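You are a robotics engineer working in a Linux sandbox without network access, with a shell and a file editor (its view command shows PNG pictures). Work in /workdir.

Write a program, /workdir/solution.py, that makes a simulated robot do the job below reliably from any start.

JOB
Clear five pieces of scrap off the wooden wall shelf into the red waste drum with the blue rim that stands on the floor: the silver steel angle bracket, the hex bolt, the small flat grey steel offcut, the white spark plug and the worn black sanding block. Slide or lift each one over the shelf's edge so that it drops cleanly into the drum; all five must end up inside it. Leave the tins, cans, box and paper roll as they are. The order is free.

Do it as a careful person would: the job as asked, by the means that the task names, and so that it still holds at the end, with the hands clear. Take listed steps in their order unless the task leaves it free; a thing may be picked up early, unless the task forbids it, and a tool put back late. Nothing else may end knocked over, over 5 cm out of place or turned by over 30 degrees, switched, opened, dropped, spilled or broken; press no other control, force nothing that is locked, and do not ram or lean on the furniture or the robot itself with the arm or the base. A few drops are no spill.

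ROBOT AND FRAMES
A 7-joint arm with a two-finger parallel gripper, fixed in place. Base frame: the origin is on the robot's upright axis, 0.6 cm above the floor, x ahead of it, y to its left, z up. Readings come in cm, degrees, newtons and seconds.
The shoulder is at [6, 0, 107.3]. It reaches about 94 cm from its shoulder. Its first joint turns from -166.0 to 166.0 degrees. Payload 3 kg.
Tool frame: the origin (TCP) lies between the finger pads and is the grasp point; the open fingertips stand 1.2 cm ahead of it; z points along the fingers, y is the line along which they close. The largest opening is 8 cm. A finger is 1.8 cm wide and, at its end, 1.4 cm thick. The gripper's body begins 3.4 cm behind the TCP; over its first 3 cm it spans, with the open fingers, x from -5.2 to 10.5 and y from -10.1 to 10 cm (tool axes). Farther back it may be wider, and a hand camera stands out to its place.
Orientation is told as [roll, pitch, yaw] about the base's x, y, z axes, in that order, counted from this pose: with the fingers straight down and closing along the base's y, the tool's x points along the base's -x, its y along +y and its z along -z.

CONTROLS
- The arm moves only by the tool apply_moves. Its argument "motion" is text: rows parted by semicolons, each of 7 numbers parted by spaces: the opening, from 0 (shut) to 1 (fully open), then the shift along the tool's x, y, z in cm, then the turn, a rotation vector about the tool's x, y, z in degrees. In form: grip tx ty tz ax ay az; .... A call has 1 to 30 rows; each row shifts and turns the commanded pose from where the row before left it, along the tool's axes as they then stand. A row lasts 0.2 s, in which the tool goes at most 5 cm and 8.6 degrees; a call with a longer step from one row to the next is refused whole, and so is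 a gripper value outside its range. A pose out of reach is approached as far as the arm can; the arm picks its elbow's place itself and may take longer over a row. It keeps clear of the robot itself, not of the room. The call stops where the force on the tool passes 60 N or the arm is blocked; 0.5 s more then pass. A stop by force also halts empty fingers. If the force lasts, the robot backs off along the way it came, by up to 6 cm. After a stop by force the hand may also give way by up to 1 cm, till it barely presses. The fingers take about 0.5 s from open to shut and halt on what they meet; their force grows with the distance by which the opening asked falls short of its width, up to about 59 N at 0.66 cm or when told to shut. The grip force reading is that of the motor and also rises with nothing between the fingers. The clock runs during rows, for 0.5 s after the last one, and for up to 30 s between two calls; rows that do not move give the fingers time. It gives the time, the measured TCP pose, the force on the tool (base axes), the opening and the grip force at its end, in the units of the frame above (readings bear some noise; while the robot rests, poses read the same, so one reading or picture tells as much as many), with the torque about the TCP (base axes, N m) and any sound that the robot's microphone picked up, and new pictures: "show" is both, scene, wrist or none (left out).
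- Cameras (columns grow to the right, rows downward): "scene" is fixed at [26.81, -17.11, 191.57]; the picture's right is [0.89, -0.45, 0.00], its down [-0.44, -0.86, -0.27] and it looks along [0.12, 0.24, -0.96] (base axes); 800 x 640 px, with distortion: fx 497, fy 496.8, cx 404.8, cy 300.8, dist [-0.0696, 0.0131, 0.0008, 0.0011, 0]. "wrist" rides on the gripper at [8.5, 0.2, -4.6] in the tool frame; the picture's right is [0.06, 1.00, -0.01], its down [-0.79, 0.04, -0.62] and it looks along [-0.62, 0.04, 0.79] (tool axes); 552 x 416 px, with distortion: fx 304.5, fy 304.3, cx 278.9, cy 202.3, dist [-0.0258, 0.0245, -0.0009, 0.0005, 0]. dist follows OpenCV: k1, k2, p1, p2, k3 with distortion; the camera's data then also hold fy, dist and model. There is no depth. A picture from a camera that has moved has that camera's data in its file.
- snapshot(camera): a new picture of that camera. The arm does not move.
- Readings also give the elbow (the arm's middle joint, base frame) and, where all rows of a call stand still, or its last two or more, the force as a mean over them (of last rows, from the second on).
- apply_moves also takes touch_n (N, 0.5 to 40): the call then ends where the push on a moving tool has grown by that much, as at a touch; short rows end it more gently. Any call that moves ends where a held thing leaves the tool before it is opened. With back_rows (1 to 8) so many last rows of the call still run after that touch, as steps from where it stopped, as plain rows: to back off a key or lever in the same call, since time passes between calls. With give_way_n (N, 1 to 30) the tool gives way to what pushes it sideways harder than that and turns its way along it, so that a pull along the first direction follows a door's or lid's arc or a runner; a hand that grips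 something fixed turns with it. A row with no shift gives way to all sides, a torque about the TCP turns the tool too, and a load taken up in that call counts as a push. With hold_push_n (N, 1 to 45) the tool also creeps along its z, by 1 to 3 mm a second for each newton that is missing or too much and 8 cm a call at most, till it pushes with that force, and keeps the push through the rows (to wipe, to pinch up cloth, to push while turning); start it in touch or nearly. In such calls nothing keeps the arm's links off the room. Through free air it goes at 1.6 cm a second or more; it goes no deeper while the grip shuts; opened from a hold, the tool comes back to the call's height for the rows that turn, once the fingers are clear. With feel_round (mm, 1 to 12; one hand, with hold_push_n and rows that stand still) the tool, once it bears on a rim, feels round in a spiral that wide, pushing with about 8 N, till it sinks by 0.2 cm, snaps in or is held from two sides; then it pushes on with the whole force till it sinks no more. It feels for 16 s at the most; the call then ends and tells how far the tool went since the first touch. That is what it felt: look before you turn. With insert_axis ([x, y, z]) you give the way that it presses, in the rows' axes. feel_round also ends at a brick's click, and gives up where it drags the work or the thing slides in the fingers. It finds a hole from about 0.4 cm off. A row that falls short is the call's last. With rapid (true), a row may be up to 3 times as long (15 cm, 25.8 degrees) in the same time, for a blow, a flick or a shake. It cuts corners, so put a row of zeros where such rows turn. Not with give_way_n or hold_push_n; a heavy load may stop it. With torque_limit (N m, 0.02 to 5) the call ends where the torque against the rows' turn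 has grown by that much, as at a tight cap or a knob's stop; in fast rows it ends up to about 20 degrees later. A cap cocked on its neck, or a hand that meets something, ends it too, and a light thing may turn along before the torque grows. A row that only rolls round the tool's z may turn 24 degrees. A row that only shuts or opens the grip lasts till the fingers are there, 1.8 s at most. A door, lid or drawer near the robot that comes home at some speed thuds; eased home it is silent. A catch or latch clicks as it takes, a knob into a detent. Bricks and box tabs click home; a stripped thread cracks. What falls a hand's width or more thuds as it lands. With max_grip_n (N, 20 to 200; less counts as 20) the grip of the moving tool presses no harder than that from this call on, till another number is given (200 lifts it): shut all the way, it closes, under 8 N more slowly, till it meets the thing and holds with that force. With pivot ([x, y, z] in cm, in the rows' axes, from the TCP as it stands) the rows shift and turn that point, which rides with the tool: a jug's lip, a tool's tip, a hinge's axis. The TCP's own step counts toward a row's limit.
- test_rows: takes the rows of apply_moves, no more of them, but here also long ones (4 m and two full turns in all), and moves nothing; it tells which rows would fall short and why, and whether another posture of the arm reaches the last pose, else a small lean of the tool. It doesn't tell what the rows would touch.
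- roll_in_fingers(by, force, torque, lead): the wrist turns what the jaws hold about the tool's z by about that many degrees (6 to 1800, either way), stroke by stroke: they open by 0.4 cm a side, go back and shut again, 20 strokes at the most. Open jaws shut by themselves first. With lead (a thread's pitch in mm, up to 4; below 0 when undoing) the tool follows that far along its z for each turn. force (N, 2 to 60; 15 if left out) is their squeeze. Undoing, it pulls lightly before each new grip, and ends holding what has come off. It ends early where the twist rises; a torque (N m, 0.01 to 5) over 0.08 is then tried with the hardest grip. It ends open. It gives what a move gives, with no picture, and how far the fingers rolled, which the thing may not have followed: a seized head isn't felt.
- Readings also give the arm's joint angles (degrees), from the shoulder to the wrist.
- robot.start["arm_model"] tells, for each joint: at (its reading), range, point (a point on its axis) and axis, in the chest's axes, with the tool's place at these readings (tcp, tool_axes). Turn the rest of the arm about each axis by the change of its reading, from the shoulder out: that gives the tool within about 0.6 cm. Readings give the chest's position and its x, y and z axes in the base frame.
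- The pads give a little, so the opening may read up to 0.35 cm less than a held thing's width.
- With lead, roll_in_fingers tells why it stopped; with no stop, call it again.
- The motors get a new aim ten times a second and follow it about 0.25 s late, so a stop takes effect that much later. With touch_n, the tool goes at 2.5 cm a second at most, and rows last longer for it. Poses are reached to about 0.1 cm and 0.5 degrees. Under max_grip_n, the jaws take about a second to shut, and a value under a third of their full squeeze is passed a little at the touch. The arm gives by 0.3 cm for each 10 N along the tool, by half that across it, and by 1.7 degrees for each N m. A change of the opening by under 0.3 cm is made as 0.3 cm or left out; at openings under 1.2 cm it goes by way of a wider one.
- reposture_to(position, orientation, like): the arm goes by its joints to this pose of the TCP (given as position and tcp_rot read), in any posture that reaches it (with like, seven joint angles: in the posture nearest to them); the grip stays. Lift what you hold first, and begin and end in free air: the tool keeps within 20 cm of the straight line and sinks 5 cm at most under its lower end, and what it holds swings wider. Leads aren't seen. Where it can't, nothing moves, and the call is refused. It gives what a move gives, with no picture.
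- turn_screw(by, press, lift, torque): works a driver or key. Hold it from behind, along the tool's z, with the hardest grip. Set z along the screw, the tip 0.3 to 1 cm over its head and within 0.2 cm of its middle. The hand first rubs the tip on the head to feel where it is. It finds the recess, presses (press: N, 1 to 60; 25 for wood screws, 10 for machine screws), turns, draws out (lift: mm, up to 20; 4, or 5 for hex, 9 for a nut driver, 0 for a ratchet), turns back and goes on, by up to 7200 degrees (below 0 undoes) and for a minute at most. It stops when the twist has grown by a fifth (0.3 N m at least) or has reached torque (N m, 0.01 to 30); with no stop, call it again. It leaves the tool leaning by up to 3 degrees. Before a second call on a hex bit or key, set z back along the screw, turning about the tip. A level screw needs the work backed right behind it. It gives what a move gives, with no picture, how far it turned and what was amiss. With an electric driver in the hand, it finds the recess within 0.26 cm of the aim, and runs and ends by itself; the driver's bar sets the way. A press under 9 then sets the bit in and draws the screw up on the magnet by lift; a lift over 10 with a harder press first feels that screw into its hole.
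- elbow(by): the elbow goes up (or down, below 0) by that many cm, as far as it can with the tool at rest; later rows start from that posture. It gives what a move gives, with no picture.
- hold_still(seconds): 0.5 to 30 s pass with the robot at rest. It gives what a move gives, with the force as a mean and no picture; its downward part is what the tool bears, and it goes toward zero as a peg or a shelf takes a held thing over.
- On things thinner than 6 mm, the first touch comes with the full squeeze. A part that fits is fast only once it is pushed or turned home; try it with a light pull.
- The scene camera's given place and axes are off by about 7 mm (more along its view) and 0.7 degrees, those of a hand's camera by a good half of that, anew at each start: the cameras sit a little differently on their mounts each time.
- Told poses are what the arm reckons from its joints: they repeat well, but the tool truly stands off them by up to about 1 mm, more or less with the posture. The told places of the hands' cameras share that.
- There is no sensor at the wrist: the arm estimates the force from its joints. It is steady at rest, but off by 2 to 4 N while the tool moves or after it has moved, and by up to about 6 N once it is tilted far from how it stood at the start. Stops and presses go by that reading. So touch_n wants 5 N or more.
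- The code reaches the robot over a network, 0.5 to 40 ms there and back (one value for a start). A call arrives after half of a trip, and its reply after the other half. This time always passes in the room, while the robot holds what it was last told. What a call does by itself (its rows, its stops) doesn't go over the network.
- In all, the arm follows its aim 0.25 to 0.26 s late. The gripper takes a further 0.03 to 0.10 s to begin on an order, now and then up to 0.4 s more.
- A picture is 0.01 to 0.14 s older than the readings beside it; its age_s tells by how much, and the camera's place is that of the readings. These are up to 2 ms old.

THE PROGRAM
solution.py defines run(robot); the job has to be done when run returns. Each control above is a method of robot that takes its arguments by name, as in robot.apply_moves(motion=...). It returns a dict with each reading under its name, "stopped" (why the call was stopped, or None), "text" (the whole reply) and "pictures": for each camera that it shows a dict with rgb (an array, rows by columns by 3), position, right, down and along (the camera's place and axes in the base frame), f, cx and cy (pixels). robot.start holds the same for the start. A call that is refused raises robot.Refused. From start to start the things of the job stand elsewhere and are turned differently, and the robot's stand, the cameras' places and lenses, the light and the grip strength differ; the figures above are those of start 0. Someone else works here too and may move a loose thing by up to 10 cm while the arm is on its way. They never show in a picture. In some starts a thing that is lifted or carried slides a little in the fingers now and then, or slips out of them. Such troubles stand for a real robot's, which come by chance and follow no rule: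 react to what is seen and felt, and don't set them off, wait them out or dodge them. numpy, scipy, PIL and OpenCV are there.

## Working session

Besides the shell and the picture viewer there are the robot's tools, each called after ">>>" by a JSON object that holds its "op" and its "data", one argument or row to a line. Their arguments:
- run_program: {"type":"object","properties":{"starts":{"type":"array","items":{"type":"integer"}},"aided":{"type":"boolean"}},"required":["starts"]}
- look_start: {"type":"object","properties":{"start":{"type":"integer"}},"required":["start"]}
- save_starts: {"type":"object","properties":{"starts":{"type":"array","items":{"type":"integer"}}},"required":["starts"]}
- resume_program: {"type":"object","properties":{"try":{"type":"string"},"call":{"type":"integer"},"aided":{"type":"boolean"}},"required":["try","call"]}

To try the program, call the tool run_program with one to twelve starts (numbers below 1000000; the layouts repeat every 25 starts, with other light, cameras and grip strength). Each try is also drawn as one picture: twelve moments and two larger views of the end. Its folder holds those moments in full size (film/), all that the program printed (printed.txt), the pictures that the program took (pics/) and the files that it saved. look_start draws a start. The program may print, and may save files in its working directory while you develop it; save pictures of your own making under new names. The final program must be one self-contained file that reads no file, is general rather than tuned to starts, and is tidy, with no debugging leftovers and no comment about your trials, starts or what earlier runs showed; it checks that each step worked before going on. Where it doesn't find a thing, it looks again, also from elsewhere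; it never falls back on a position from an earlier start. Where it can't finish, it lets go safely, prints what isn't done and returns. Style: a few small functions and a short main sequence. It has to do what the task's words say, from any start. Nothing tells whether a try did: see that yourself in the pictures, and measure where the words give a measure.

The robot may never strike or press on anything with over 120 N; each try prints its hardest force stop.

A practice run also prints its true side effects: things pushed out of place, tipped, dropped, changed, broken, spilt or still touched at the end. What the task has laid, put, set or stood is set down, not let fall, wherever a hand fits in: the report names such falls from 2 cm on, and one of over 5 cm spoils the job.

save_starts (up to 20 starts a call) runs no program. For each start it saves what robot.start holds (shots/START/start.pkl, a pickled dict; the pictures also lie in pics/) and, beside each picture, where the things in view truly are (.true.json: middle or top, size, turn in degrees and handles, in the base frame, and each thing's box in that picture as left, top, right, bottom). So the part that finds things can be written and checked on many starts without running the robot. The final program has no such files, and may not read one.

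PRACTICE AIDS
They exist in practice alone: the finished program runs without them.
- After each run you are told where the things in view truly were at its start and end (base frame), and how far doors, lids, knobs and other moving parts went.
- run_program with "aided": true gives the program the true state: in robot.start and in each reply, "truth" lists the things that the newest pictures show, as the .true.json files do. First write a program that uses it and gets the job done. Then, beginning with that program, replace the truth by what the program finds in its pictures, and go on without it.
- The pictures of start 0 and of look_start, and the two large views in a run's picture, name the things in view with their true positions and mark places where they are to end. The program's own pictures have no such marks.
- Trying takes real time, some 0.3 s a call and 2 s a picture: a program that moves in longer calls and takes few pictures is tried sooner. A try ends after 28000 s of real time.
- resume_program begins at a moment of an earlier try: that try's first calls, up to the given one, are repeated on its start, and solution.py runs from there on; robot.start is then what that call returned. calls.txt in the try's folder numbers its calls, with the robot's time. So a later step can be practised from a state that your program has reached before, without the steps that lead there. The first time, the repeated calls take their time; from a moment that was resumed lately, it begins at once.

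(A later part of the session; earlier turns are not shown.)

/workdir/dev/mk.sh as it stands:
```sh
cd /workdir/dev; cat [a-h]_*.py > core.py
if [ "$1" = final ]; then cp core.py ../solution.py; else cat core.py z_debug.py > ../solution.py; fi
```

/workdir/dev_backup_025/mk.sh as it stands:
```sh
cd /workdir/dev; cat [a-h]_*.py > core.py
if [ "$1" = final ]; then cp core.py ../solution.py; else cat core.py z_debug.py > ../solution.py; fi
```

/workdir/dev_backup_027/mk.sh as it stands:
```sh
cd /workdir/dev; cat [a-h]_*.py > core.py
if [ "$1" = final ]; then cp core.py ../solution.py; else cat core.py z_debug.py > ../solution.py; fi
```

```bash
cd /workdir && sed -n 420,810p solution.py
```

```text
        window, mask = outline(view, parts, pose)
        total += float(np.vdot(image[window], mask))
    return total


def strict(evidence, factor):
    """The evidence with all that speaks against a thing counted so many times."""
    return [(view, np.minimum(image, factor * image)) for view, image in evidence]


def fit(evidence, parts, pose, step=1.0, fineness=0.03):
    """Shift and turn the shape on its level to where it covers most evidence; returns (score, pose)."""
    def moved(x):
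        return np.r_[placed([x[0], x[1], 0], pose), pose[3] + x[2]]
    twist = 0 if is_round(parts) else step * 60 / np.abs(np.vstack(parts)[:, :2]).max()
    score, x = climb(lambda x: cover(evidence, parts, moved(x)), np.zeros(3), [step, step, twist], fineness)
    return score, moved(x)


def is_round(parts):
    return np.ptp(np.linalg.norm(parts[0][:, :2], axis=1)) < 0.01 and len(parts[0]) > 8


def search(evidence, parts, shelf, near=None):
    """The best place for the shape anywhere on the shelf, or about near; returns (score, pose)."""
    step = np.clip(np.ptp(np.vstack(parts)[:, 1]) / 4, 0.6, 1.5)
    spots = placed(grid(np.arange(-1, SHELF_LENGTH + 1, step), np.arange(-1, SHELF_DEPTH, step), [0]), shelf)
    middle = parts[0][:, 2].mean()
    core = np.array([spots + UP * min(middle, 1), spots + UP * max(min(middle, 1), middle / 2)])
    seen = np.vstack([view.sample(image, core) for view, image in evidence])
    likely = seen.sum(0) + np.minimum(seen, 0).sum(0) > 0.3
    if near is not None:
        likely &= np.linalg.norm(spots - near[:3], axis=1) < 16
    if not likely.any():
        return 0.0, None
    spots, rng = spots[likely], np.random.default_rng(0)
    probes = np.vstack([rng.dirichlet(np.full(len(part), 1 / len(part)), 80 // len(parts)) @ part for part in parts])
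    yaws = [0] if is_round(parts) else np.arange(0, 360, 15)
    rough = np.concatenate([sum(view.sample(image, spots[:, None] + placed(probes, [0, 0, 0, yaw])).sum(1) * view.scale(spots) ** 2
                                for view, image in evidence) for yaw in yaws])
    poses = np.c_[np.tile(spots, (len(yaws), 1)), np.repeat(yaws, len(spots))]
    tried = []
    while len(tried) < (4 if is_round(parts) else 10) and rough.max() > -np.inf:
        pose = poses[rough.argmax()]
        tried.append(fit(evidence, parts, pose, step, 0.4))
        close = np.linalg.norm(poses[:, :2] - pose[:2], axis=1) < 4 * step
        rough[close & (np.cos(np.radians(poses[:, 3] - pose[3])) > 0.6)] = -np.inf
    best = [pose + [0, 0, 0, flip] for _, pose in sorted(tried, key=first)[-2:] for flip in yaws[::12]]
    return max((fit(evidence, parts, pose, step / 2, 0.05) for pose in best), key=first)


def find_drum(views, shelf, known=None):
    """Middle (x, y, z) and radius of the drum's blue rim, None if it doesn't show; a known drum keeps its size."""
    evidence = [(view, view.blue * view.open * (1 - covered(view, SHELF, shelf))) for view in views]

    def collar(radius):
        top, low = (np.c_[ring(r, 20), np.full(20, z)] for r, z in ((radius, 0), (radius - 1, -COLLAR)))
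        return [np.array([top[k - 1], top[k], low[k - 1], low[k]]) for k in range(20)]

    spots = placed(grid(np.arange(0, SHELF_LENGTH + 20, 2.5), np.arange(-90, 15, 2.5), [0]), shelf) * [1, 1, 0]
    spots = np.vstack([spots + UP * z for z in (48, 54, 60, 66)])
    probes = np.array([part.mean(0) for part in collar(18)])
    rough = sum(view.sample(cv2.blur(image.clip(0), (7, 7)), spots[:, None] + probes).sum(1) for view, image in evidence)
    guess, steps = ([*spots[rough.argmax()], 18], [2, 2, 4, 1]) if known is None else (known, [3, 3, 0, 0])
    score, drum = climb(lambda x: cover(evidence, collar(x[3]), [*x[:3], 0]), guess, steps, 0.03)
    return drum if score > 0.4 * cover([(v, np.abs(e)) for v, e in evidence], collar(drum[3]), [*drum[:3], 0]) + 200 else None


class Room:
    """Where the shelf, the drum and the things on the shelf were last seen, and which pieces are still to go."""

    def __init__(self, shelf, left=SCRAP):
        self.shelf, self.drum, self.things, self.left = shelf, None, {}, list(left)
        self.levels, self.errors, self.surveyed, self.margin = {}, {}, False, MARGINS[0]

    @property
    def pieces(self):
        return [name for name in self.things if piece_of(name) in SCRAP]

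    @property
    def missing(self):
        return [piece for piece in self.left if piece not in map(piece_of, self.things)]

    def learn(self, views):
        """Settle the cameras, the shelf and all on it from views that cover the shelf."""
        shelf = self.shelf = rough_shelf(views)[1]
        self.levels = {c: wood_levels([v for v in views if v.camera == c], shelf) for c in ("wrist", "scene")}
        self.errors, height = calibrate(self.prepare(views), shelf)
        wood = [(view, -view.grey * view.open) for view in views]
        self.shelf = fit(wood, SHELF, np.r_[shelf[:2], height, shelf[3]], 3, 0.01)[1]
        self.drum, self.things = find_drum(views, self.shelf), {}
        self.find(views, [*STANDING, *{BLOCK, BRACKET}.intersection(self.left)])
        for name in [ROLL, *STANDING]:
            self.find(views, [name])
        for name in self.pieces:
            del self.things[name]
        self.find(views, self.left)

    def prepare(self, views):
        for view in views:
            view.correct(self.errors.get(view.camera, np.zeros(6)))
            view.grey = greyness(view, self.levels[view.camera], self.shelf)
            view.sandy = sandiness(view, self.shelf)
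            view.blue = np.clip((self.levels[view.camera][0] - view.warmth - 0.4) * 5, -1, 1).astype(np.float32)
        return views

    def evidence(self, views, name, weighted=True):
        """Per view: positive where the named thing may well show, negative where it can't be. Steel is best seen from above."""
        result = []
        for view in views:
            others = np.zeros_like(view.open)
            for other, pose in self.things.items():
                if other != name:
                    others += covered(view, SHAPES[other], pose)
            if name == ROLL:
                image = -view.grey * (1 - covered(view, SHELF, self.shelf))
            else:
                image = np.maximum(view.grey, view.sandy) if name in PAPER_SHOWS else view.grey
                image = np.minimum(image, covered(view, SURELY_SHELF, self.shelf))
            if weighted and piece_of(name) in SHINY:
                image *= view.steepness
            result.append((view, image * view.open * (cv2.dilate(others, np.ones((3, 3))) == 0)))
        return result

    def agreement(self, views, name, pose, size=1.0, doubt=15):
        """From 1, the thing shows at this pose, through 0, hidden, to -1, bare wood there."""
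        if pose is None:
            return -1
        evidence, parts = self.evidence(views, name), [size * part + (1 - size) * part.mean(0) for part in SHAPES[name]]
        return cover(evidence, parts, pose) / (cover([(view, np.abs(image)) for view, image in evidence], parts, pose) + doubt)

    def plausible(self, views, name, pose):
        """Whether the thing shows at this pose; of a piece, more than half must show in some view."""
        shares = [cover([(view, np.float32(image > 0))], SHAPES[name], pose) / (outline(view, SHAPES[name], pose)[1].sum() + 30)
                  for view, image in self.evidence(views, name)]
        return self.agreement(views, name, pose) > 0.3 and (piece_of(name) not in SCRAP or max(shares) > 0.5)

    def claim(self, views, name, enough):
        """How much the thing explains at its best place, by one measure for all things (0 if too little), and that place."""
        strictness = 1.5 if piece_of(name) in SHINY else 3
        score, pose = search(strict(self.evidence(views, name), strictness), SHAPES[name], self.shelf)
        usual = 1 if name == piece_of(name) else 0.85
        if usual * score <= enough:
            return 0, None
        return usual * max(score, cover(strict(self.evidence(views, name, weighted=False), 3), SHAPES[name], pose)), pose

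    def find(self, views, wanted, enough=100):
        """Place the wanted things, on whichever face they lie: always that one next which explains most."""
        bounds, fresh = {name: np.inf for name in SHAPES if piece_of(name) in wanted}, {}
        while bounds:
            name = max(bounds, key=bounds.get)
            if name not in fresh:
                bounds[name], fresh[name] = self.claim(views, name, enough)
            elif bounds[name] and self.plausible(views, name, fresh[name]):
                self.things[name] = fit(self.evidence(views, name), SHAPES[name], fresh[name], 0.5, 0.1)[1]
                bounds, fresh = {other: 2 * bounds[other] for other in bounds if piece_of(other) != piece_of(name)}, {}
            else:
                del bounds[name]

    def gone(self, views, name):
        return self.agreement(views, name, self.things[name], 0.6, 15 if name in self.pieces else 500) < -0.2

    def follow(self, views, name):
        """Fit the thing anew where it was, or nearby if it fits clearly better there; False if it shows at neither place."""
        evidence, parts, pose = self.evidence(views, name), SHAPES[name], self.things[name]
        score, here = fit(evidence, parts, pose, 0.5)
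        rival, there = search(evidence, parts, self.shelf, pose)
        if rival > 1.15 * max(score, 0):
            overlaps = np.linalg.norm((there - here)[:2]) < np.ptp(np.vstack(parts)[:, 0]) / 2
            if overlaps or self.agreement(views, name, there) > max(0.6, self.agreement(views, name, here) + 0.4):
                here = there
        shows = self.agreement(views, name, here) > (0.3 if name in self.pieces else 0.6)
        if shows:
            self.things[name] = here
        return shows

    def refresh(self, views, target=None):
        """Follow the target, and the standing things that no longer show where they were."""
        self.prepare(views)
        for name in set(self.things) - set(self.pieces):
            if self.gone(views, name):
                self.follow(views, name)
        if target and not self.follow(views, target) and self.gone(views, target):
            del self.things[target]

    def recover(self, views):
        """Find the pieces that are missing or no longer show where they were."""
        self.refresh(views)
        for name in [name for name in self.pieces if self.gone(views, name)]:
            del self.things[name]
        self.find(views, self.missing, 50)

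    def drum_stays(self, views, held):
        """Whether the drum, seen past the parts of the held piece, still stands where it stood; if not, it is followed."""
        for view in self.prepare(views):
            view.open *= cv2.dilate(covered(view, held, np.zeros(4)), np.ones((25, 25))) == 0
        drum = find_drum(views, self.shelf, self.drum)
        if drum is None or np.linalg.norm(drum - self.drum) < 2.5:
            return True
        self.drum = drum
        return False


# ---------------------------------------------------------------- keeping clear, and finding ways

# Space to keep out of, in the shelf's frame: the wall, what hangs on it, what stands beside the shelf.
WALL = slab((-60, 200), (SHELF_DEPTH, 60), (-90, 120))
FIXTURES = [WALL, slab((-60, 200), (29, 60), (21, 120)), slab((-60, 200), (19, 60), (46, 120)),
            slab((97, 114), (21.5, 60), (26, 50)), slab((133, 200), (17, 60), (-90, 120)),
            slab((143, 200), (-80, 60), (-90, 120)), slab((-60, 35), (-80, 0), (-90, -6))]
# Where things may stand as long as the shelf has not been looked over.
UNSEEN = [slab((-25, 155), (-2, 40), (-3, 27)), slab((100, 155), (10, 40), (0, 73)), slab((-60, 200), (-99, 40), (-90, 0))]
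# In the base frame: the robot's stand, its shoulder, and the height of the scene camera.
OWN_SPACE = [slab((-21, 17), (-13, 23), (0, 75)), slab((-2, 14), (-9, 9), (0, 110)), slab((-99, 120), (-99, 120), (174, 200))]
# How far a degree of each joint moves the hand, in cm.
STRIDE = np.array([1.0, 0.9, 0.7, 0.7, 0.35, 0.4, 0.2])


def solid(corners, pose, margin, rounded=False):
    """An upright box with rounded sides: (pose of its middle, half sizes, radius, distance to keep)."""
    half = np.ptp(corners, axis=0) / 2
    radius = half[0] * rounded
    return np.r_[placed(corners.min(0) + half, pose), pose[3]], half - [radius, radius, 0], radius, margin


def solids(room, names, margin):
    return [solid(part, room.things[name], margin + 0.5 * (name == ROLL), is_round(SHAPES[name]))
            for name in names if name in room.things for part in SHAPES[name]]


def furniture(room):
    """All that must not be touched at all."""
    result = solids(room, [*STANDING, ROLL], room.margin) + [solid(box, np.zeros(4), 0) for box in OWN_SPACE]
    result += [solid(box, room.shelf, 0.2) for box in FIXTURES + ([] if room.surveyed else UNSEEN)]
    if room.drum is not None:
        x, y, height, radius = room.drum
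        stave = slab((radius - 2, radius), (-radius / 5, radius / 5), (0, height))
        result += [solid(stave, [x, y, 0, yaw], 0.7) for yaw in np.arange(0, 360, 22.5)]
    return result


def everything(room, held=None):
    return furniture(room) + solids(room, set(room.pieces) - {held}, 0.2) + [solid(SHELF[0], room.shelf, 0.2)]


def clearance(balls, obstacles):
    """For each set of balls, the least room to spare towards the obstacles (up to 6 cm); negative if they don't fit."""
    least = np.full(balls.shape[:-1], 6, np.float32)
    px, py, pz, size = np.ascontiguousarray(np.moveaxis(balls, -1, 0), np.float32)
    bounds = slab(*[((axis - size).min(), (axis + size).max()) for axis in (px, py, pz)])
    for pose, half, radius, margin in obstacles:
        corners = local(bounds, pose)
        if (np.maximum(corners.min(0), -corners.max(0)) - half).max() < radius + 6:
            cx, cy, cz, hx, hy, hz, radius, margin = np.float32([*pose[:3], *half, radius, margin])
            c, s = np.float32(turn("z", pose[3])[:2, 0])
            x, y, z = np.abs((px - cx) * c + (py - cy) * s) - hx, np.abs((py - cy) * c - (px - cx) * s) - hy, np.abs(pz - cz) - hz
            least = np.minimum(least, corner_distance(corner_distance(x, y) - radius, z) - size - margin)
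    return least.min(-1).astype(float)


def corner_distance(x, y):
    """Signed distance to the quarter plane of negative x and y."""
    return np.sqrt(np.maximum(x, 0) ** 2 + np.maximum(y, 0) ** 2) + np.minimum(np.maximum(x, y), 0)


def tightness(spare):
    return np.where(spare > 0, 3.5 * np.exp(-np.abs(spare) / 2) / (np.abs(spare) + 0.3), np.inf)


def piece_balls(name, pose):
    """The piece as small balls."""
    points = np.vstack([a + share * (b - a) for share in (0, 1, 0.2, 0.4, 0.6, 0.8)
                        for part in SHAPES[name] for a, b in itertools.combinations(part, 2)])
    points = points[np.unique(np.round(points / np.ptp(points, axis=0) * [5, 2, 1.2]), axis=0, return_index=True)[1]]
    return np.c_[placed(points, pose), np.full(len(points), 0.2)]


def hazard(room, points):
    """How likely a thing that falls from these points ends neither on the shelf nor in the drum."""
    u, v, w = local(points, room.shelf).T
    inside = np.minimum(v, np.minimum(u, SHELF_LENGTH - u))
    off_shelf = np.where(w > 0, np.clip(1 - inside / (4 + w.clip(0) / 3), 0, 1) + w / 80, 1)
    off_drum = (np.linalg.norm(points[:, :2] - room.drum[:2], axis=1) - room.drum[3] + 6) / 5
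    return np.minimum(off_shelf, off_drum).clip(0, 1)


def over_drum(room, point):
    _, v, w = local(point, room.shelf)
    return (v < -5 or w < 0) and np.linalg.norm(point[:2] - room.drum[:2]) < room.drum[3] - 2


class Router:
    """Finds ways of straight legs in joint space for the hand at the given gaps, empty or with a grasp's piece."""

    def __init__(self, room, arm, gaps, grasp=None):
        self.room, self.arm, self.obstacles = room, arm, everything(room, grasp and grasp.name)
        self.balls = np.unique(np.vstack([arm.hand(gap) for gap in gaps]), axis=0)
        self.load, self.start, self.slack = None, None, 0
        if grasp:
            piece = piece_balls(grasp.name, room.things[grasp.name])
            piece[:, :3] = (piece[:, :3] - grasp.p) @ grasp.R
            self.balls, self.load = np.vstack([self.balls, piece]), piece[:, :3].mean(0)

    def spare(self, q):
        return clearance(self.arm.balls(q, self.balls), self.obstacles)

    def toll(self, q):
        """The cost of a centimetre at these postures. A way may begin too close to something."""
        slack = self.slack * np.exp(-np.linalg.norm((q - self.start) * STRIDE, axis=1) / 15)
        cost = np.where(self.arm.unwound(q, 7), 1, np.inf) + 5 * tightness((self.spare(q) + slack) / 1.1)
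        if self.load is not None:
            p, R = self.arm.tool(q)
            cost += 15 * hazard(self.room, p + R @ self.load)
        return cost

    def legs(self, a, b):
        """The costs of going straight from the postures a to the postures b, and of halting there."""
        length = np.linalg.norm((b - a) * STRIDE, axis=1)
        q = np.linspace(a, b, int(length.max() / 1.5) + 3).reshape(-1, 7)
        p, toll = self.arm.tool(q)[0].reshape(-1, len(length), 3), self.toll(q).reshape(-1, len(length))
        dips = p[:, :, 2].min(0) < p[[0, -1], :, 2].min(0) - 3
        strays = np.linalg.norm(p - np.linspace(p[0], p[-1], len(p)), axis=2).max(0) > 14
        return np.where(dips | strays, np.inf, (length + 0.1) * toll.mean(0) + 4 * toll[-1])

    def scatter(self, start, end, count):
        """Postures about the two ends and all over the space between them."""
        q = start + RANDOM.uniform(-0.5, 1.5, (count, 1)).clip(0, 1) * (end - start)
        p, R = self.arm.tool(q)
        u = local(p, self.room.shelf)[:, 0]
        spots = p + RANDOM.normal(size=p.shape) * RANDOM.choice([2, 5, 12], (count, 1))
        spots[::2] = placed(RANDOM.uniform([u.min() - 12, -28, 3], [u.max() + 12, 14, 42], spots[::2].shape), self.room.shelf)
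        q[:, [0, 6]] += (bearing(spots) - bearing(p))[:, None]
        return self.arm.solve(spots, R, q, 6)[0]

    def chain(self, start, end, count):
        """The cheapest chain of short, free legs through scattered postures, or None."""
        q = np.vstack([start, end, self.scatter(start, end, count)])
        toll = self.toll(q)
        free = np.isfinite(toll)
        if not free[:2].all() or free.sum() < 20:
            return None
        q, toll = q[free], toll[free]
        length, near = KDTree(q * STRIDE).query(q * STRIDE, 16)
        costs = length * (toll[:, None] + toll[near]) / 2 + 0.01
        graph = csr_matrix((costs.ravel(), near.ravel(), np.arange(0, near.size + 1, 16)))
        graph = graph.maximum(graph.T)
        for _ in range(40):
            before, path = dijkstra(graph, indices=1, return_predecessors=True)[1], np.array([0])
            while before[path[-1]] >= 0:
                path = np.append(path, before[path[-1]])
            if len(path) == 1:
                break
            blocked = np.flatnonzero(self.legs(q[path[:-1]], q[path[1:]]) == np.inf)
            if not len(blocked):
                return q[path]
            graph[path[blocked], path[blocked + 1]] = graph[path[blocked + 1], path[blocked]] = np.inf
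        return None

    def straighten(self, q):
        """The chain without the corners that it is better off without."""
        costs, chains = [0], [[0]]
        for k in range(1, len(q)):
            total = costs + self.legs(q[:k], q[k])
            costs.append(total.min())
            chains.append(chains[total.argmin() if total.min() < np.inf else -1] + [k])
        return q[chains[-1]]

    def polish(self, q):
        """The chain with a corner more in each leg, and each corner moved to where it serves best."""
        q = np.vstack([np.stack([q[:-1], (q[:-1] + q[1:]) / 2], 1).reshape(-1, 7), q[-1]])
        for spread, k in itertools.product((6, 4, 2), range(1, len(q) - 1)):
            shifts, twists = RANDOM.normal(size=(2, 40, 3)) * np.linspace(0, spread, 40)[:, None]
            p, R = self.arm.tool(q[k:k + 1])
            trials = self.arm.solve(p + shifts, Rotation.from_rotvec(twists, degrees=True).as_matrix() @ R, q[k], 3)[0]
            q[k] = trials[np.argmin(self.legs(q[k - 1], trials) + self.legs(trials, q[k + 1]))]
        return q

    def way(self, start, end):
        """The postures to go through, or None."""
        self.start, self.slack = start, max(0, 0.2 - self.spare(start[None])[0])
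        for count in (3000, 9000):
            q = self.chain(start, end, count)
            if q is not None:
                for _ in range(0 if self.load is None else 2):
                    q = self.polish(self.straighten(q))
                return list(self.straighten(q)[1:])
        return None


# ---------------------------------------------------------------- what to do with a piece
```

```bash
cd /workdir && sed -n 810,1324p solution.py
```

```text
TAKE, DRAG, PUSH = "take", "drag", "push"
HOVER = 5.5
Action = collections.namedtuple("Action", "cost name kind p R gap width shift hover above posture", defaults=[None] * 3)
# Where a piece may be held: x along it, height of the fingertips, turn of the jaws, width, cost.
HOLDS = {
    BLOCK: [(x, z, 0, 6.7, abs(x) / 3 + z / 3) for x in (0, -1.5, 1.5, -3, 3, -4.4, 4.4) for z in (0.6, 1.4)],
    BRACKET: [(x, 0, 0, 4.4, 7 + abs(x - 1.7) / 1.5) for x in (-5.8, -4.5, -3, -1, 1, 3)]
    + [(6.8, 2, 0, 4.4, 5), (6.8, 2.6, 90, 0.4, 0)],
    PLUG: [(1.05, 0, 0, 1.8, 0), (-1.2, 0, 0, 1.1, 0.6), (-2.5, 0, 0, 1.1, 1.2), (3.3, 0, 0, 1.2, 1)],
    BOLT: [(-0.5, 0, 0, 1.2, 0), (-1.3, 0, 0, 1.2, 0.8)],
    OFFCUT: [(x, 0, 0, 2.0, abs(x + 0.3)) for x in (-1.6, -0.3, 1)],
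    BLOCK_ON_SIDE: [(x, 3.6, 0, 3.4, abs(x) / 3) for x in (0, -2, 2, -4, 4)],
    BRACKET + ", on its left": [(x, 2, 0, 0.4, abs(x - 1.7) / 3) for x in (-5.8, -3, -1, 1.7, 4)],
    BRACKET + ", on its right": [(x, 2, 0, 0.4, abs(x - 1.7) / 3) for x in (-5.8, -3, -1, 1.7, 4)],
    BRACKET + ", on its end": [(0, 11, 90, 0.4, 0), (0, 11, 0, 4.4, 1)],
    BRACKET + ", upside down": [(x, 1 + x / 3, 0, 4.4, abs(x - 1.7) / 3) for x in (-3, -1, 1.7, 4)],
    BOLT + ", on its head": [(0, 1.6, across, 1.2, 0) for across in range(0, 180, 30)],
}
HOLDS[BLOCK_UPSIDE_DOWN] = HOLDS[BLOCK]
SKEWS = {BLOCK: (0, -7, 7), BRACKET: (0, -10, 10), PLUG: (0, -15, 15, -30, 30), BOLT: (0, -20, 20), OFFCUT: (0, -12, 12, -24, 24)}
# Where a fingertip may bear on a piece to drag it, or stand beside it to push it.
SPOTS = {
    (BLOCK, DRAG): grid((0, -2.5, 2.5, -4.6, 4.6), (0, -1.8, 1.8), (3.4,)),
    (BLOCK, PUSH): np.vstack([grid((-8.3, 8.3), (0, -2, 2), (1.5,)), grid((0, -2, 2), (-5.5, 5.5), (1.5,))]),
    (BRACKET, DRAG): grid((-6.2, -4, -1, 2, 4.5), (0, -1.3, 1.3), (0.4,)),
    (PLUG, DRAG): np.array([(3.4, 0, 1.35), (1.05, 0, 1.6), (-1, 0, 1.25), (-2.8, 0, 1.1)]),
    (BOLT, DRAG): np.array([(-1.5, 0, 1.25), (-0.6, 0, 1.4), (1.65, 0, 2.1)]),
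    (OFFCUT, DRAG): grid((-2.1, -1.4, -0.2, 1, 1.7), (-0.4, 0, 0.4), (0.3,)),
    (BLOCK_ON_SIDE, DRAG): grid((0, -2.5, 2.5, -4.6, 4.6), (0,), (6.6,)),
    (BLOCK_ON_SIDE, PUSH): np.vstack([grid((-8.3, 8.3), (0,), (3,)), grid((0, -1.5, 1.5), (-3.9, 3.9), (3,))]),
}
SPOTS.update({(BLOCK_UPSIDE_DOWN, kind): SPOTS[BLOCK, kind] for kind in (DRAG, PUSH)})


def lowest_tip(R, offset=0.0):
    """Where the lower fingertip, offset cm from the tool's axis, bears on a level top; counted from the TCP."""
    corners = slab((-0.9, 0.9), (-0.7, 0.7), (1.2,)) @ R.mT - offset * np.sign(R[:, 2:, 1:2]) * R[:, None, :, 1]
    weights = np.exp(-corners[..., 2:] / 0.4)
    return np.c_[(corners[..., :2] * weights).sum(1) / weights.sum(1), corners[..., 2].min(1)]


def room_for_hand(room, name, balls, at_piece=False):
    """Room to spare for the hand at work on the named piece, which only the fingertips may touch; negative if there is none."""
    fits = clearance(balls, solids(room, set(room.pieces) - {name}, 0.3)) > 0
    fits &= clearance(balls[:, FINGER_BALLS:], [solid(SHELF[0], room.shelf, 0.4)]) > 0
    if at_piece:
        fits &= clearance(balls[:, FINGER_BALLS:], solids(room, [name], 0.2)) > 0
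        fits &= clearance(balls[:, :FINGER_BALLS] + [0, 0, 0.4, 0], solids(room, [name], 0)) > 0
    return np.where(fits, clearance(balls, furniture(room)), -5)


def within_reach(room, arm, p, R):
    """Whether the arm gets the tool to these poses with its forearm and elbow clear."""
    q, there = arm.postures(p, R)
    return there & (clearance(arm.balls(q, np.zeros((0, 4))), everything(room)) > 0.5)


def first_within_reach(room, arm, p, R, order, count):
    """The first count of the poses, taken in that order, that are within reach."""
    found = []
    for batch in np.split(order, range(2 * count, len(order), 2 * count)):
        if len(batch) and len(found) < count:
            found += list(batch[within_reach(room, arm, p[batch], R[batch])])
    return np.array(found[:count], int)


def grasps(room, arm, name):
    """The ways to take the piece where it lies."""
    pose, found = room.things[name], []
    for (across, width), holds in itertools.groupby(HOLDS[name], lambda hold: hold[2:4]):
        holds = np.array(list(holds))
        for skew in SKEWS[piece_of(name)]:
            gap = min(8, (width + 1.8 * np.sin(np.radians(abs(skew)))) / np.cos(np.radians(skew)) + 1.8)
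            trials = grid(range(len(holds)), (0, 180), np.arange(-35, 57, 7), (0, -9, 9, -18, 18))
            index, flip, lean, tilt = trials[np.abs(trials[:, 3]) * (gap + 3) / 100 <= holds[trials[:, 0].astype(int), 1]].T
            x, z, _, _, cost = holds[index.astype(int)].T
            R = turn("xyz", np.c_[tilt, lean, pose[3] + across + skew + flip]) @ FINGERS_DOWN
            p = placed(np.c_[x, 0 * x, z], pose) - lowest_tip(R) * [0.5, 0.5, 1]
            spare = room_for_hand(room, name, carried(arm.hand(gap), p, R), at_piece=True)
            cost = cost + abs(skew) / 15 + np.abs(tilt) / 9 + (lean / 35) ** 2 + tightness(spare)
            found += [Action(cost[k], name, TAKE, p[k], R[k], gap, width, np.zeros(3)) for k in np.flatnonzero(cost < np.inf)]
    return found


def better_places(room, arm, name):
    """Straight shifts that bring the piece to where it is easier to take, as (cost, shift): the best of each heading."""
    pose, found = room.things[name], {}
    others = solids(room, set(room.things) - {name}, 0.5) + [solid(WALL, room.shelf, 0)]
    piece, from_edge = piece_balls(name, pose), 3 + np.ptp(np.vstack(SHAPES[name])[:, 0]) / 5
    for heading, length in grid(np.arange(-210, 31, 20), (3, 6, 10, 15)):
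        shift = placed([length, 0, 0], [0, 0, 0, room.shelf[3] + heading])
        spare = clearance(piece + np.linspace(0, 1, 12)[:, None, None] * np.r_[shift, 0], others)
        u, v, _ = local(pose[:3] + shift, room.shelf)
        if spare.min() >= min(0, spare[0] - 0.05) and 4 < u < SHELF_LENGTH - 4 and v > from_edge:
            room.things[name] = pose + np.r_[shift, 0]
            ease = min([action.cost for action in grasps(room, arm, name)] + [8 + v / 5 - spare[-1] / 2])
            room.things[name] = pose
            cost = ease + length / 12 + np.exp(-spare[1:]).mean() + np.exp(-spare[-1] / 3)
            if all(cost < other for (way, _), (other, _) in found.items() if way == heading):
                found[heading, length] = cost, shift
    return sorted(found.values(), key=first)[:14]


def finger_poses(room, arm, name, kind, gap):
    """Costs, room to spare, spots and tool poses for a fingertip on or beside the piece, bred from random ones."""
    pose, choices = room.things[name], SPOTS[name, kind]
    spots, angles = RANDOM.choice(choices, 6000), RANDOM.uniform([-42, -34, 0], [42, 62, 360], (6000, 3))
    for spread in (7, 5, 3, 2, 1, None):
        R = turn("xyz", angles) @ FINGERS_DOWN
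        p = placed(spots, pose) - lowest_tip(R, gap / 2 + (0.7 if gap or kind == DRAG else 0))
        spare = room_for_hand(room, name, carried(arm.hand(gap), p, R), at_piece=True)
        off_middle = (spots[:, :2] / (np.abs(choices[:, :2]).max(0) + 0.3)) ** 2
        cost = 1.5 + gap / 8 + (angles[:, 1] / 45) ** 2 + np.abs(angles[:, 0]) / 20 + (kind == DRAG) * off_middle.sum(1)
        best = first_within_reach(room, arm, p, R, np.argsort(cost + np.where(spare > 0, tightness(spare), 12 - 10 * spare)), 250)
        if spread is None or not len(best):
            return cost[best], spare[best], placed(spots[best], pose), p[best], R[best]
        offspring = np.tile(best, 4)
        spots, angles = spots[offspring], angles[offspring]
        spots[-len(best):] = RANDOM.choice(choices, len(best))
        angles[len(best):] += RANDOM.normal(0, spread, (3 * len(best), 3))


def slides(room, arm, name):
    """The ways to draw the piece out with the shut fingers, or with one finger of the open hand."""
    pose, places, found = room.things[name], better_places(room, arm, name), []
    for kind, gap in itertools.product([kind for piece, kind in SPOTS if piece == name], (0, 8)):
        cost, spare, spots, p, R = finger_poses(room, arm, name, kind, gap)
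        balls = carried(arm.hand(gap), p, R)
        for ease, shift in places if len(p) else []:
            along = [room_for_hand(room, name, balls + np.r_[shift * share, 0]) for share in np.linspace(0.1, 1, 10)]
            ahead, aside, _ = local(pose[:3] - spots, [0, 0, 0, bearing(shift)]).T
            lever = np.abs(aside) / 4 if kind == DRAG else np.where(ahead > 2 * np.abs(aside), np.abs(aside) / 2, np.inf)
            total = cost + ease + lever + tightness(np.min([spare, *along], axis=0)) + ((piece_of(name), kind) == (BLOCK, DRAG))
            found += [Action(total[k], name, kind, p[k], R[k], gap, None, shift) for k in np.flatnonzero(total < np.inf)]
    return found


def approach(room, arm, action):
    """The action with the two points through which the hand comes in and the posture at the first; None if it can't."""
    balls, obstacles = arm.hand(action.gap), everything(room)
    back, front, across = -action.R[:, 2], turn("z", room.shelf[3]) @ [0, -1, 0], action.R[:, 1] * [1, 1, 0]
    ways = np.array([back, UP, back + UP, back + front / 2, UP + front / 2, UP + front, UP + 2 * front])
    outer, inner = (way / way[:, 2:] for way in (ways, ways - np.outer(ways @ across, across)))
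    beside = np.vstack(SHAPES[action.name])
    beside = beside[np.linalg.norm(placed(beside, room.things[action.name]) - action.p, axis=1) < 7]
    rise = np.clip(room.shelf[2] + beside[:, 2].max(initial=0) + 2 - action.p[2], 1, 4.5)
    aboves = np.repeat(action.p + inner * rise, len(outer), 0)
    hovers = aboves + np.tile(outer * (HOVER - rise), (len(inner), 1))
    points = np.concatenate([np.linspace(aboves, action.p, 3, endpoint=False), np.linspace(hovers, aboves, 4, endpoint=False)])
    others = furniture(room) + solids(room, set(room.pieces) - {action.name}, 0.1)
    spare = clearance(carried(balls, points.reshape(-1, 3), action.R[None]), others)
    cost = tightness(spare).reshape(len(points), -1).mean(0) + np.linalg.norm(hovers - action.p - HOVER * back, axis=1) / 20
    cost += tightness(clearance(carried(balls, hovers, action.R[None]), obstacles)) / 2
    cost += (action.kind == TAKE) * hazard(room, aboves)
    hover, above = hovers[cost.argmin()], aboves[cost.argmin()]
    p, R = np.array([hover, action.p, action.p + action.shift]), np.array([action.R] * 3)
    if cost.min() < np.inf and within_reach(room, arm, p, R).all():
        return action._replace(hover=hover, above=above, posture=arm.postures(p, R)[0][0])
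    return None


def releases(router):
    """Ways down into the drum, as (cost, posture above it, point at which to let go); the deeper, the cheaper."""
    room, arm = router.room, router.arm
    count, heights = 400, np.arange(16, -24, -3.0)
    spread = RANDOM.uniform(0, 1, (count, 1))
    tilt = Rotation.from_rotvec(RANDOM.normal(size=(count, 3)) * [20, 20, 0] * spread, degrees=True).as_matrix()
    R = tilt @ turn("z", RANDOM.uniform(0, 360, (count, 1))) @ FINGERS_DOWN
    entry = room.drum[:3] + RANDOM.normal(size=(count, 3)) * [8, 8, 0] * spread
    p = entry[:, None] + R[:, None, :, 2] / R[:, None, 2:, 2] * heights[:, None]
    p, R = p.reshape(-1, 3), np.repeat(R, len(heights), 0)
    q, there = arm.postures(p, R)
    spare = np.minimum.accumulate(np.where(there, router.spare(q) - 1, -1).reshape(count, -1), axis=1)
    piece = p + R @ router.load
    risk = hazard(room, piece).reshape(count, -1)
    cost = piece[:, 2].reshape(count, -1) / 3 + tightness(spare) + 10 * risk[:, :1] + np.where(risk > 0, np.inf, 0)
    q, p = q.reshape(count, -1, 7), p.reshape(count, -1, 3)
    return [(cost[k].min(), q[k, 0], p[k, cost[k].argmin()]) for k in range(count) if cost[k].min() < np.inf]


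def plan_carry(room, arm, grasp, start):
    """The way from the posture to above the drum, and the point at which to let go; None if there is none."""
    router = Router(room, arm, [grasp.width], grasp)
    for _, gate, point in sorted(releases(router), key=lambda option: option[0] + abs(option[1][6] - start[6]) / 150)[:3]:
        if way := router.way(start, gate):
            return way, point
    return None


# ---------------------------------------------------------------- moving and looking

# Where the hand's camera stands, what it looks at, and what is up for it, in the shelf's frame.
INWARD = (0, 1, 0)
MIDDLE_STATIONS = [((55, -18, 30), (75, 15, 0), UP), ((85, -12, 40), (62, 14, 0), UP)]
OUTER_STATIONS = [((45, -12, 38), (28, 14, 0), INWARD), ((16, -14, 32), (36, 15, 0), UP),
                  ((90, -18, 28), (108, 14, 0), UP), ((118, -12, 34), (102, 14, 0), INWARD),
                  ((95, -30, 35), (105, -20, -35), INWARD)]
SPARE_STATIONS = [((u, 6, 42), (u, 22, 0), INWARD) for u in (105, 80, 55, 30)] + [((70, -30, 25), (95, -20, -35), UP)]


class Hand:
    """The robot as the rest of the program uses it."""

    def __init__(self, robot):
        self.robot, self.arm, self.reading = robot, Arm(robot.start), robot.start
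        self.opening, self.thuds = 8.0, 0

    @property
    def position(self):
        return np.array(self.reading["position"], float)

    @property
    def gap(self):
        return self.reading["finger_gap"]

    @property
    def posture(self):
        p, R = pose_of(self.reading)
        return self.arm.solve(p[None], R[None], self.reading["joint angles"])[0][0]

    def call(self, control, **arguments):
        """Whether the call ran to its end."""
        try:
            self.reading = control(**arguments)
        except self.robot.Refused:
            return False
        self.thuds += "thud" in str(self.reading.get("heard"))
        return not self.reading["stopped"]

    def send(self, steps, openings=None, **options):
        rows = np.c_[(np.full(len(steps), self.opening) if openings is None else openings) / 8, steps]
        return self.call(self.robot.apply_moves, motion=";".join(" ".join(f"{x:.4f}" for x in row) for row in rows), **options)

    def move(self, point, axes=None, step=1.0, **options):
        """Go straight to the point by step cm a row, turning the tool to the axes; False if it doesn't get there."""
        p, R = pose_of(self.reading)
        twist = Rotation.from_matrix(R.T @ (R if axes is None else axes)).as_rotvec(degrees=True)
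        count = int(min(max(np.linalg.norm(point - p) / step, np.linalg.norm(twist) / 4), 29)) + 1
        shifts = Rotation.from_rotvec(-np.outer(range(count), twist) / count, degrees=True).apply((point - p) @ R)
        return self.send(np.c_[shifts, np.tile(twist, (count, 1))] / count, **options) and np.linalg.norm(self.position - point) < 1

    def travel(self, postures):
        """Go through the postures by the joints; False if the arm is stopped or what it holds is gone."""
        if postures is None:
            return False
        laden = self.holds()
        for q, p, R in zip(postures, *self.arm.tool(np.array(postures))):
            angles = Rotation.from_matrix(R @ FINGERS_DOWN).as_euler("xyz", degrees=True)
            arrived = self.call(self.robot.reposture_to, position=p.tolist(), orientation=angles.tolist(), like=q.tolist())
            if not arrived or laden != self.holds():
                return False
        return True

    def press(self, force):
        for _ in range(4):
            if self.reading["contact_force"][2] < force:
                self.move(self.position - UP * 0.2)

    def grip(self, opening):
        self.opening = opening
        self.send(np.zeros((3, 6)))

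    def shut(self, width):
        """Close in small steps, so that a thing of this width has time to turn square to the pads."""
        self.opening = 0
        for _ in range(3):
            openings = np.r_[np.arange(self.gap - 0.35, max(width - 0.9, 0), -0.35), 0, 0]
            if self.send(np.zeros((len(openings), 6)), openings):
                return

    def holds(self):
        return self.opening == 0 and self.gap > 0.15

    def views(self):
        balls = self.arm.balls(self.posture[None], self.arm.hand(self.gap))[0]
        return [View(camera, picture, balls) for camera, picture in self.reading["pictures"].items()]

    def look(self, show="both"):
        self.send(np.zeros((2, 6)), show=show)
        return self.views()


def view_from(hand, room, station, show):
    """Pictures from a station, drawn in towards the robot as far as need be; none if the arm can't get there."""
    eye, target, upward = station
    eyes = placed(np.linspace(eye, (70, -15, 42), 20), room.shelf)
    along = unit(placed(target, room.shelf) - eyes)
    right = unit(np.cross(turn("z", room.shelf[3]) @ upward, along))
    R = np.stack([right, np.cross(along, right), along], -1) @ hand.arm.lens_axes
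    q, there = hand.arm.postures(eyes - R @ hand.arm.lens, R)
    router = Router(room, hand.arm, [hand.gap])
    there &= router.spare(q) > 1.5
    return hand.look(show) if there.any() and hand.travel(router.way(hand.posture, q[there.argmax()])) else []


def tour(hand, room, stations, shows=("wrist", "both")):
    return [view for station, show in zip(stations, itertools.cycle(shows)) for view in view_from(hand, room, station, show)]


def locate_shelf(hand):
    """The shelf's rough pose in the scene camera, with the arm drawn aside if it hides too much; None if it doesn't show."""
    views = []
    for swing, enough in ((0, 0.5), (35, 0.5), (-70, 0.35)):
        if swing:
            hand.move(turn("z", bearing(hand.position) + swing) @ [36, 0, 126], step=3, touch_n=15)
        views += hand.look("scene")
        score, shelf = rough_shelf(views)
        if score > enough:
            return shelf
    return None


def survey(hand, left, rounds):
    """Look the room over, round after round of stations till all is found; None if the shelf or the drum isn't."""
    room = Room(locate_shelf(hand), left)
    if room.shelf is None:
        return None
    hand.move(hand.position + UP * max(0, room.shelf[2] + 31 - hand.position[2]), step=2, show="both")
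    views = hand.views() + tour(hand, room, MIDDLE_STATIONS)
    room.shelf = rough_shelf(views)[1]
    for stations in rounds:
        views += tour(hand, room, stations)
        room.learn(views)
        if room.drum is not None and not room.missing and {ROLL, *STANDING} <= set(room.things):
            break
    room.surveyed = True
    return None if room.drum is None else room


def seek(hand, room):
    """Look for the missing pieces from ever more stations, the nearest first."""
    here, views = local(hand.position, room.shelf), []
    stations = sorted(MIDDLE_STATIONS + OUTER_STATIONS[:-1] + SPARE_STATIONS[:-1], key=lambda station: abs(station[1][0] - here[0]))
    while room.missing and stations:
        views += tour(hand, room, [stations.pop(0), stations.pop(0)], ["wrist"])
        if views:
            room.recover(views)


# ---------------------------------------------------------------- the job

def apart(actions, p, R):
    """How far the tool has to go and turn from the pose to each of the actions, in cm."""
    turns = Rotation.from_matrix(R.T @ np.array([action.R for action in actions])).magnitude()
    return np.linalg.norm([action.p for action in actions] - p, axis=1) + 12 * turns


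def choose(hand, room, actions, tried, limit):
    """The best action that the arm can carry out, rather one close at hand, rather none like those tried; or None."""
    if not actions:
        return None
    cost = np.array([action.cost for action in actions])
    for weight, old in tried:
        alike = np.array([(action.name, action.kind) == (old.name, old.kind) for action in actions])
        cost += weight * alike * (1 + 2 * np.exp(-apart(actions, old.p, old.R) / 6))
    p, R = pose_of(hand.reading)
    away = apart(actions, p + HOVER * R[:, 2], R)
    order = np.argsort(cost + np.minimum(away / 8, 1.5) + away / 200)
    poses = np.array([action.p for action in actions]), np.array([action.R for action in actions])
    order = first_within_reach(room, hand.arm, *poses, order[cost[order] < limit], 300)
    return next(filter(None, (approach(room, hand.arm, actions[k]) for k in order)), None)


def next_action(hand, room, tried):
    """An easy grasp if there is one; else the best of the harder grasps and of the slides that make them easier."""
    for room.margin in MARGINS:
        takes = [action for name in room.pieces for action in grasps(room, hand.arm, name)]
        action = choose(hand, room, takes, tried, 3.5) or choose(
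            hand, room, takes + [action for name in room.pieces for action in slides(room, hand.arm, name)], tried, 30)
        if action:
            return action
    room.margin = MARGINS[0]
    return None


def is_ready(hand, action):
    p, R = pose_of(hand.reading)
    return apart([action], p + action.p - action.hover, R)[0] < 4.5


def get_ready(hand, room, action):
    """Bring the hand over the piece and look at it from there."""
    arrived = hand.travel(Router(room, hand.arm, [hand.gap, action.gap]).way(hand.posture, action.posture))
    if arrived:
        hand.grip(action.gap)
    room.refresh(hand.look(), action.name if arrived else None)
    return arrived


def come_down(hand, room, action):
    """Bring the fingers to the action's place, by touch if they are to bear there; False if they meet something sooner."""
    bears = action.kind == DRAG or action.p[2] + lowest_tip(action.R[None])[0, 2] < room.shelf[2] + 0.3
    hand.opening = action.gap
    if not all(hand.move(point, action.R, 0.5, touch_n=10) for point in (action.hover, action.above, action.p + UP * 0.5 * bears)):
        return False
    if bears:
        hand.move(action.p - UP * 0.6, action.R, 0.1, touch_n=6)
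    return True


def back_out(hand, action):
    """Set down whatever is still held, and leave by the way in."""
    if hand.holds():
        hand.move(action.p, touch_n=6)
    hand.grip(action.gap)
    if hand.position[2] < action.above[2]:
        hand.move(action.above)
    hand.move(action.hover)


def slide(hand, room, action):
    """Draw the piece out to where it is easier to take; True if it came along."""
    before = room.things[action.name]
    if come_down(hand, room, action):
        if action.kind == DRAG:
            hand.press(9)
        hand.move(hand.position + action.shift, step=0.5, touch_n=20)
        hand.move(hand.position + UP * 0.8)
        gone = (hand.position - action.p) * [1, 1, 0]
        room.things[action.name] = before + np.r_[gone, 0]
        end = action._replace(p=action.p + gone, above=action.above + gone, hover=action.above + gone, shift=np.zeros(3))
        back_out(hand, approach(room, hand.arm, end) or end)
    else:
        back_out(hand, action)
    room.refresh(hand.look(), action.name)
    return np.linalg.norm((room.things.get(action.name, before) - before)[:2]) > np.linalg.norm(action.shift) / 3


def pick_up(hand, room, action):
    """Whether the piece is in the fingers and off the shelf."""
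    if not come_down(hand, room, action):
        return False
    hand.shut(action.width)
    return action.width / 2 < hand.gap < action.gap - 0.3 and hand.move(action.above) and hand.holds()


def held_parts(hand, room, action):
    p, R = pose_of(hand.reading)
    return [p + (placed(part, room.things[action.name]) - action.p) @ action.R @ R.T for part in SHAPES[action.name]]


def carry(hand, room, action, plan):
    """Bring the held piece into the drum and let go there; it is set back on the shelf if no way gets it there."""
    lifted = hand.posture
    for _ in range(3):
        if plan and hand.travel(plan[0]) and room.drum_stays(hand.look(), held_parts(hand, room, action)):
            gate = hand.position
            hand.move(plan[1], touch_n=12)
            hand.grip(8)
            hand.move(gate, step=3)
        if not hand.holds():
            hand.grip(action.gap)
            return
        plan = plan_carry(room, hand.arm, action, hand.posture)
    if any(hand.travel(Router(room, hand.arm, [action.width], action).way(hand.posture, lifted)) for _ in range(3)):
        back_out(hand, action)


def discard(hand, room, action):
    """Take the piece and drop it into the drum; True if it was heard to land there, else it counts as missing."""
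    plan = plan_carry(room, hand.arm, action, hand.arm.solve(action.above[None], action.R[None], hand.posture)[0][0])
    if plan is None:
        return False
    thuds = hand.thuds
    if pick_up(hand, room, action):
        carry(hand, room, action, plan)
    else:
        back_out(hand, action)
    del room.things[action.name]
    landed = hand.thuds > thuds and not hand.holds() and over_drum(room, hand.position)
    if landed:
        room.left.remove(piece_of(action.name))
    return landed


def clear_shelf(hand, room):
    """Take step after step, each chosen anew from what was last seen, till no piece can be brought any further."""
    tried, given_up = [], []
    for _ in range(70):
        if room.missing != given_up:
            seek(hand, room)
            given_up = room.missing
        action = next_action(hand, room, tried)
        if action is None or hand.holds():
            return
        step = get_ready if not is_ready(hand, action) else discard if action.kind == TAKE else slide
        worked = step(hand, room, action)
        if worked and step is slide:
            # The piece lies in a new place, where earlier grasps say nothing about it.
            tried = [(weight, old) for weight, old in tried if (old.name, old.kind) != (action.name, TAKE)]
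        tried.append((0.1 if worked else 1.2, action))


def rest(hand, room):
    """Leave the hand open in free air, high over the drum."""
    u, v, w = local(room.drum[:3] * [1, 1, 0], room.shelf)
    view_from(hand, room, ((u, min(v, -14), 25), (u, v, w), INWARD), "none")
    if over_drum(room, hand.position):
        hand.grip(8)


def run(robot):
    hand, left = Hand(robot), SCRAP
    for rounds in ([OUTER_STATIONS, SPARE_STATIONS], [OUTER_STATIONS + SPARE_STATIONS]):
        room = survey(hand, left, rounds)
        if room is None:
            print("The shelf or the drum was not found.")
            break
        clear_shelf(hand, room)
        rest(hand, room)
        left = room.left
        if not left:
            return
    print("Not done: not known to be in the drum:", ", ".join(left))
```

```bash
cd /workdir && sh dev/mk.sh && cat dev/z_debug.py
```

```text
# ---- development only
import pickle, time, traceback
np.set_printoptions(suppress=True, precision=2, linewidth=200)
_print=print; _out=open('debug.txt','w')
def print(*a):
    _print(*a,file=_out,flush=True)
    if not str(a[0]).startswith((' c','STEP','WAY','ROOM','REFRESH')): _print(*a)
_NM={'steel bracket':BRACKET,'hex bolt':BOLT,'steel offcut':OFFCUT,'spark plug':PLUG,'sanding block':BLOCK}
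_D={'log':[],'n':0,'room':None,'truth':{},'rooms':[]}
_vi=View.__init__
def _vinit(s,camera,picture,balls):
    _vi(s,camera,picture,balls); s.rgb=cv2.undistort(np.ascontiguousarray(picture['rgb']),np.block([[np.diag(s.focal), s.centre[:, None]], [UP]]),np.array(picture['dist'],float))
View.__init__=_vinit
class _Spy:
    def __init__(s,robot): s.r=robot; s.start=robot.start; s.Refused=robot.Refused; _D['log'].append(robot.start)
    def __getattr__(s,k):
        def f(**kw):
            try: r=getattr(s.r,k)(**kw)
            except s.Refused as e: print('REFUSED',k,e); raise
            for l in r['text'].split('\n'):
                if 'leant' in l or 'left the tool' in l or 'blocked' in l or 'short' in l: print('! c%d'%(_D['n']+1),l[:90])
            _D['n']+=1; r['call']=(k,kw); _D['log'].append(r)
            for t in r.get('truth') or []: _D['truth'][_NM.get(t['name'],t['name'])]=t
            if 'position' in r:
                p=np.array(r['position']); p=p if _D['room'] is None else local(p,_D['room'].shelf)
                print(' c%d t%.1f rows%d'%(_D['n'],r['t'],kw.get('motion','').count(';')+1),{a:b for a,b in kw.items() if a not in('motion','like','position','orientation')} or ('' if k=='apply_moves' else k),p,'F',r['contact_force'],'gap',r['finger_gap'],r['gripper_force'],(r['stopped'] or '').split('; the commanded')[0].replace('the force on the tool changed by as much as was asked','TOUCH'),[ (a,r[a]) for a in r if 'sound' in a or 'heard' in a] or '')
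            return r
        return f
def _draw(v,room):
    im=v.rgb[:,:,::-1].copy()
    for parts,pose in [(SHAPES[n],p) for n,p in room.things.items()]+[(SHELF,room.shelf)]+([([upright(room.drum[3],0)],[*room.drum[:3],0])] if room.drum is not None else []):
        for part in parts:
            P=placed(part,pose)
            if ((P-v.origin)@v.axes[2]).min()>1: cv2.polylines(im,[cv2.convexHull((v.pixels(P)*16).astype(np.int32))],True,(0,255,0),1,cv2.LINE_AA,4)
    return im
def _wrap(owner,name,after):
    f=getattr(owner,name) if not isinstance(owner,dict) else owner[name]
    def g(*a,**k):
        t=time.process_time(); r=f(*a,**k); after(r,time.process_time()-t,*a); return r
    if isinstance(owner,dict): owner[name]=g
    else: setattr(owner,name,g)
def _room(r,t,room,views,*a):
    _D['room']=room; print('ROOM t%.0f'%t,room.shelf,'drum',None if room.drum is None else (local(room.drum[:3],room.shelf),round(room.drum[3],1)),{n:tuple(local(p[:3],room.shelf)[:2].round(1).tolist()) for n,p in room.things.items()}); _D['was']=dict(room.things)
    _D['rooms'].append((_D['n'],pickle.dumps(room.__dict__)))
def _refresh(r,t,room,views,*a):
    o=[]
    for n in set(room.things)|set(_D['was']):
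        p,w=room.things.get(n),_D['was'].get(n)
        if p is None: o.append(n+' gone')
        elif w is None or np.abs(p-w).max()>1e-6:
            T=_D['truth'].get(n.split(',')[0])
            o.append('%s d=%s agree %.2f'%(n,'new' if w is None else (p-w)[[0,1,3]],room.agreement(views,n,p))+(' err %s'%(p[:2]-T['centre'][:2]) if T else ''))
    print('REFRESH t%.1f'%t,o); _D['was']=dict(room.things); _D['rooms'].append((_D['n'],pickle.dumps(room.__dict__)))
    for v in views:
        if v.camera=='wrist': cv2.imwrite('fit_%03d.jpg'%_D['n'],_draw(v,room))
def _step(r,t,hand,room,*a):
    if r is None: print('STEP none t%.1f'%t); return
    a=r; z=np.array([0,0,0,room.shelf[3]])
    print('STEP t%.1f'%t,a.kind,a.name,'cost %.1f'%a.cost,'at',local(a.p,room.things[a.name]).round(1),'z',local(a.R[:,2],z)[:2],'cam %.0f'%bearing(local(a.R[:,0],z)),'gap %.1f'%a.gap,'spare %.1f'%room_for_hand(room,a.name,carried(hand.arm.hand(a.gap),a.p[None],a.R[None]))[0],'' if a.kind==TAKE else 'SHIFT %s'%local(a.shift,z)[:2])
def _way(r,t,ro,start,end):
    if r is None: print('WAY none t%.1f'%t); return
    W=[start,*r]; q=np.vstack([np.linspace(a,b,30) for a,b in zip(W,W[1:])]); p,R=ro.arm.tool(q); o=''
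    if ro.load is not None: P=p+R@ro.load; d=np.linalg.norm(np.diff(P,axis=0),axis=1); o='hazard %.0f of %.0f cm'%(d@hazard(ro.room,P[1:]),d.sum())
    print('WAY t%.1f'%t,[tuple(x) for x in local(ro.arm.tool(np.array(W))[0],ro.room.shelf).round().astype(int).tolist()],'spare %.1f'%ro.spare(q).min(),o)
_wrap(Router,'way',_way)
_wrap(Room,'learn',_room); _wrap(Room,'refresh',_refresh); _wrap(globals(),'next_action',_step)
def _drum(r,t,views,shelf,known=None):
    if known is not None:
        if r is None: print('! drum not seen c%d'%_D['n'])
        print('REFRESH drum',None if r is None else (r-known)[:2])
        if r is not None and np.linalg.norm(r-known)>2.5: print('! drum moved',(r-known)[:2])
        for v in views:
            if v.camera=='wrist': cv2.imwrite('fit_%03d.jpg'%_D['n'],_draw(v,_D['room']))
_wrap(globals(),'find_drum',_drum)
def _seek(r,t,hand,room): print('! seek ended c%d'%_D['n'],{n:tuple(local(room.things[n][:3],room.shelf)[:2].round(1).tolist()) for n in room.pieces},'missing',room.missing); _D['was']=dict(room.things); _D['rooms'].append((_D['n'],pickle.dumps(room.__dict__)))
_wrap(globals(),'seek',_seek)
for _k in ('get_ready','discard','slide'): _wrap(globals(),_k,lambda r,t,h,room,a,_k=_k: r or print('! failed c%d'%_D['n'],_k,a.kind,a.name))
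_run=run
def run(robot):
    try: _run(_Spy(robot))
    except Exception: print(traceback.format_exc())
    for r in _D['log']:
        for c in (r.get('pictures') or {}).values(): c['rgb']=cv2.imencode('.png',c['rgb'])[1]
    pickle.dump((_D['log'],_D['rooms']),open('log2.pkl','wb'))
```

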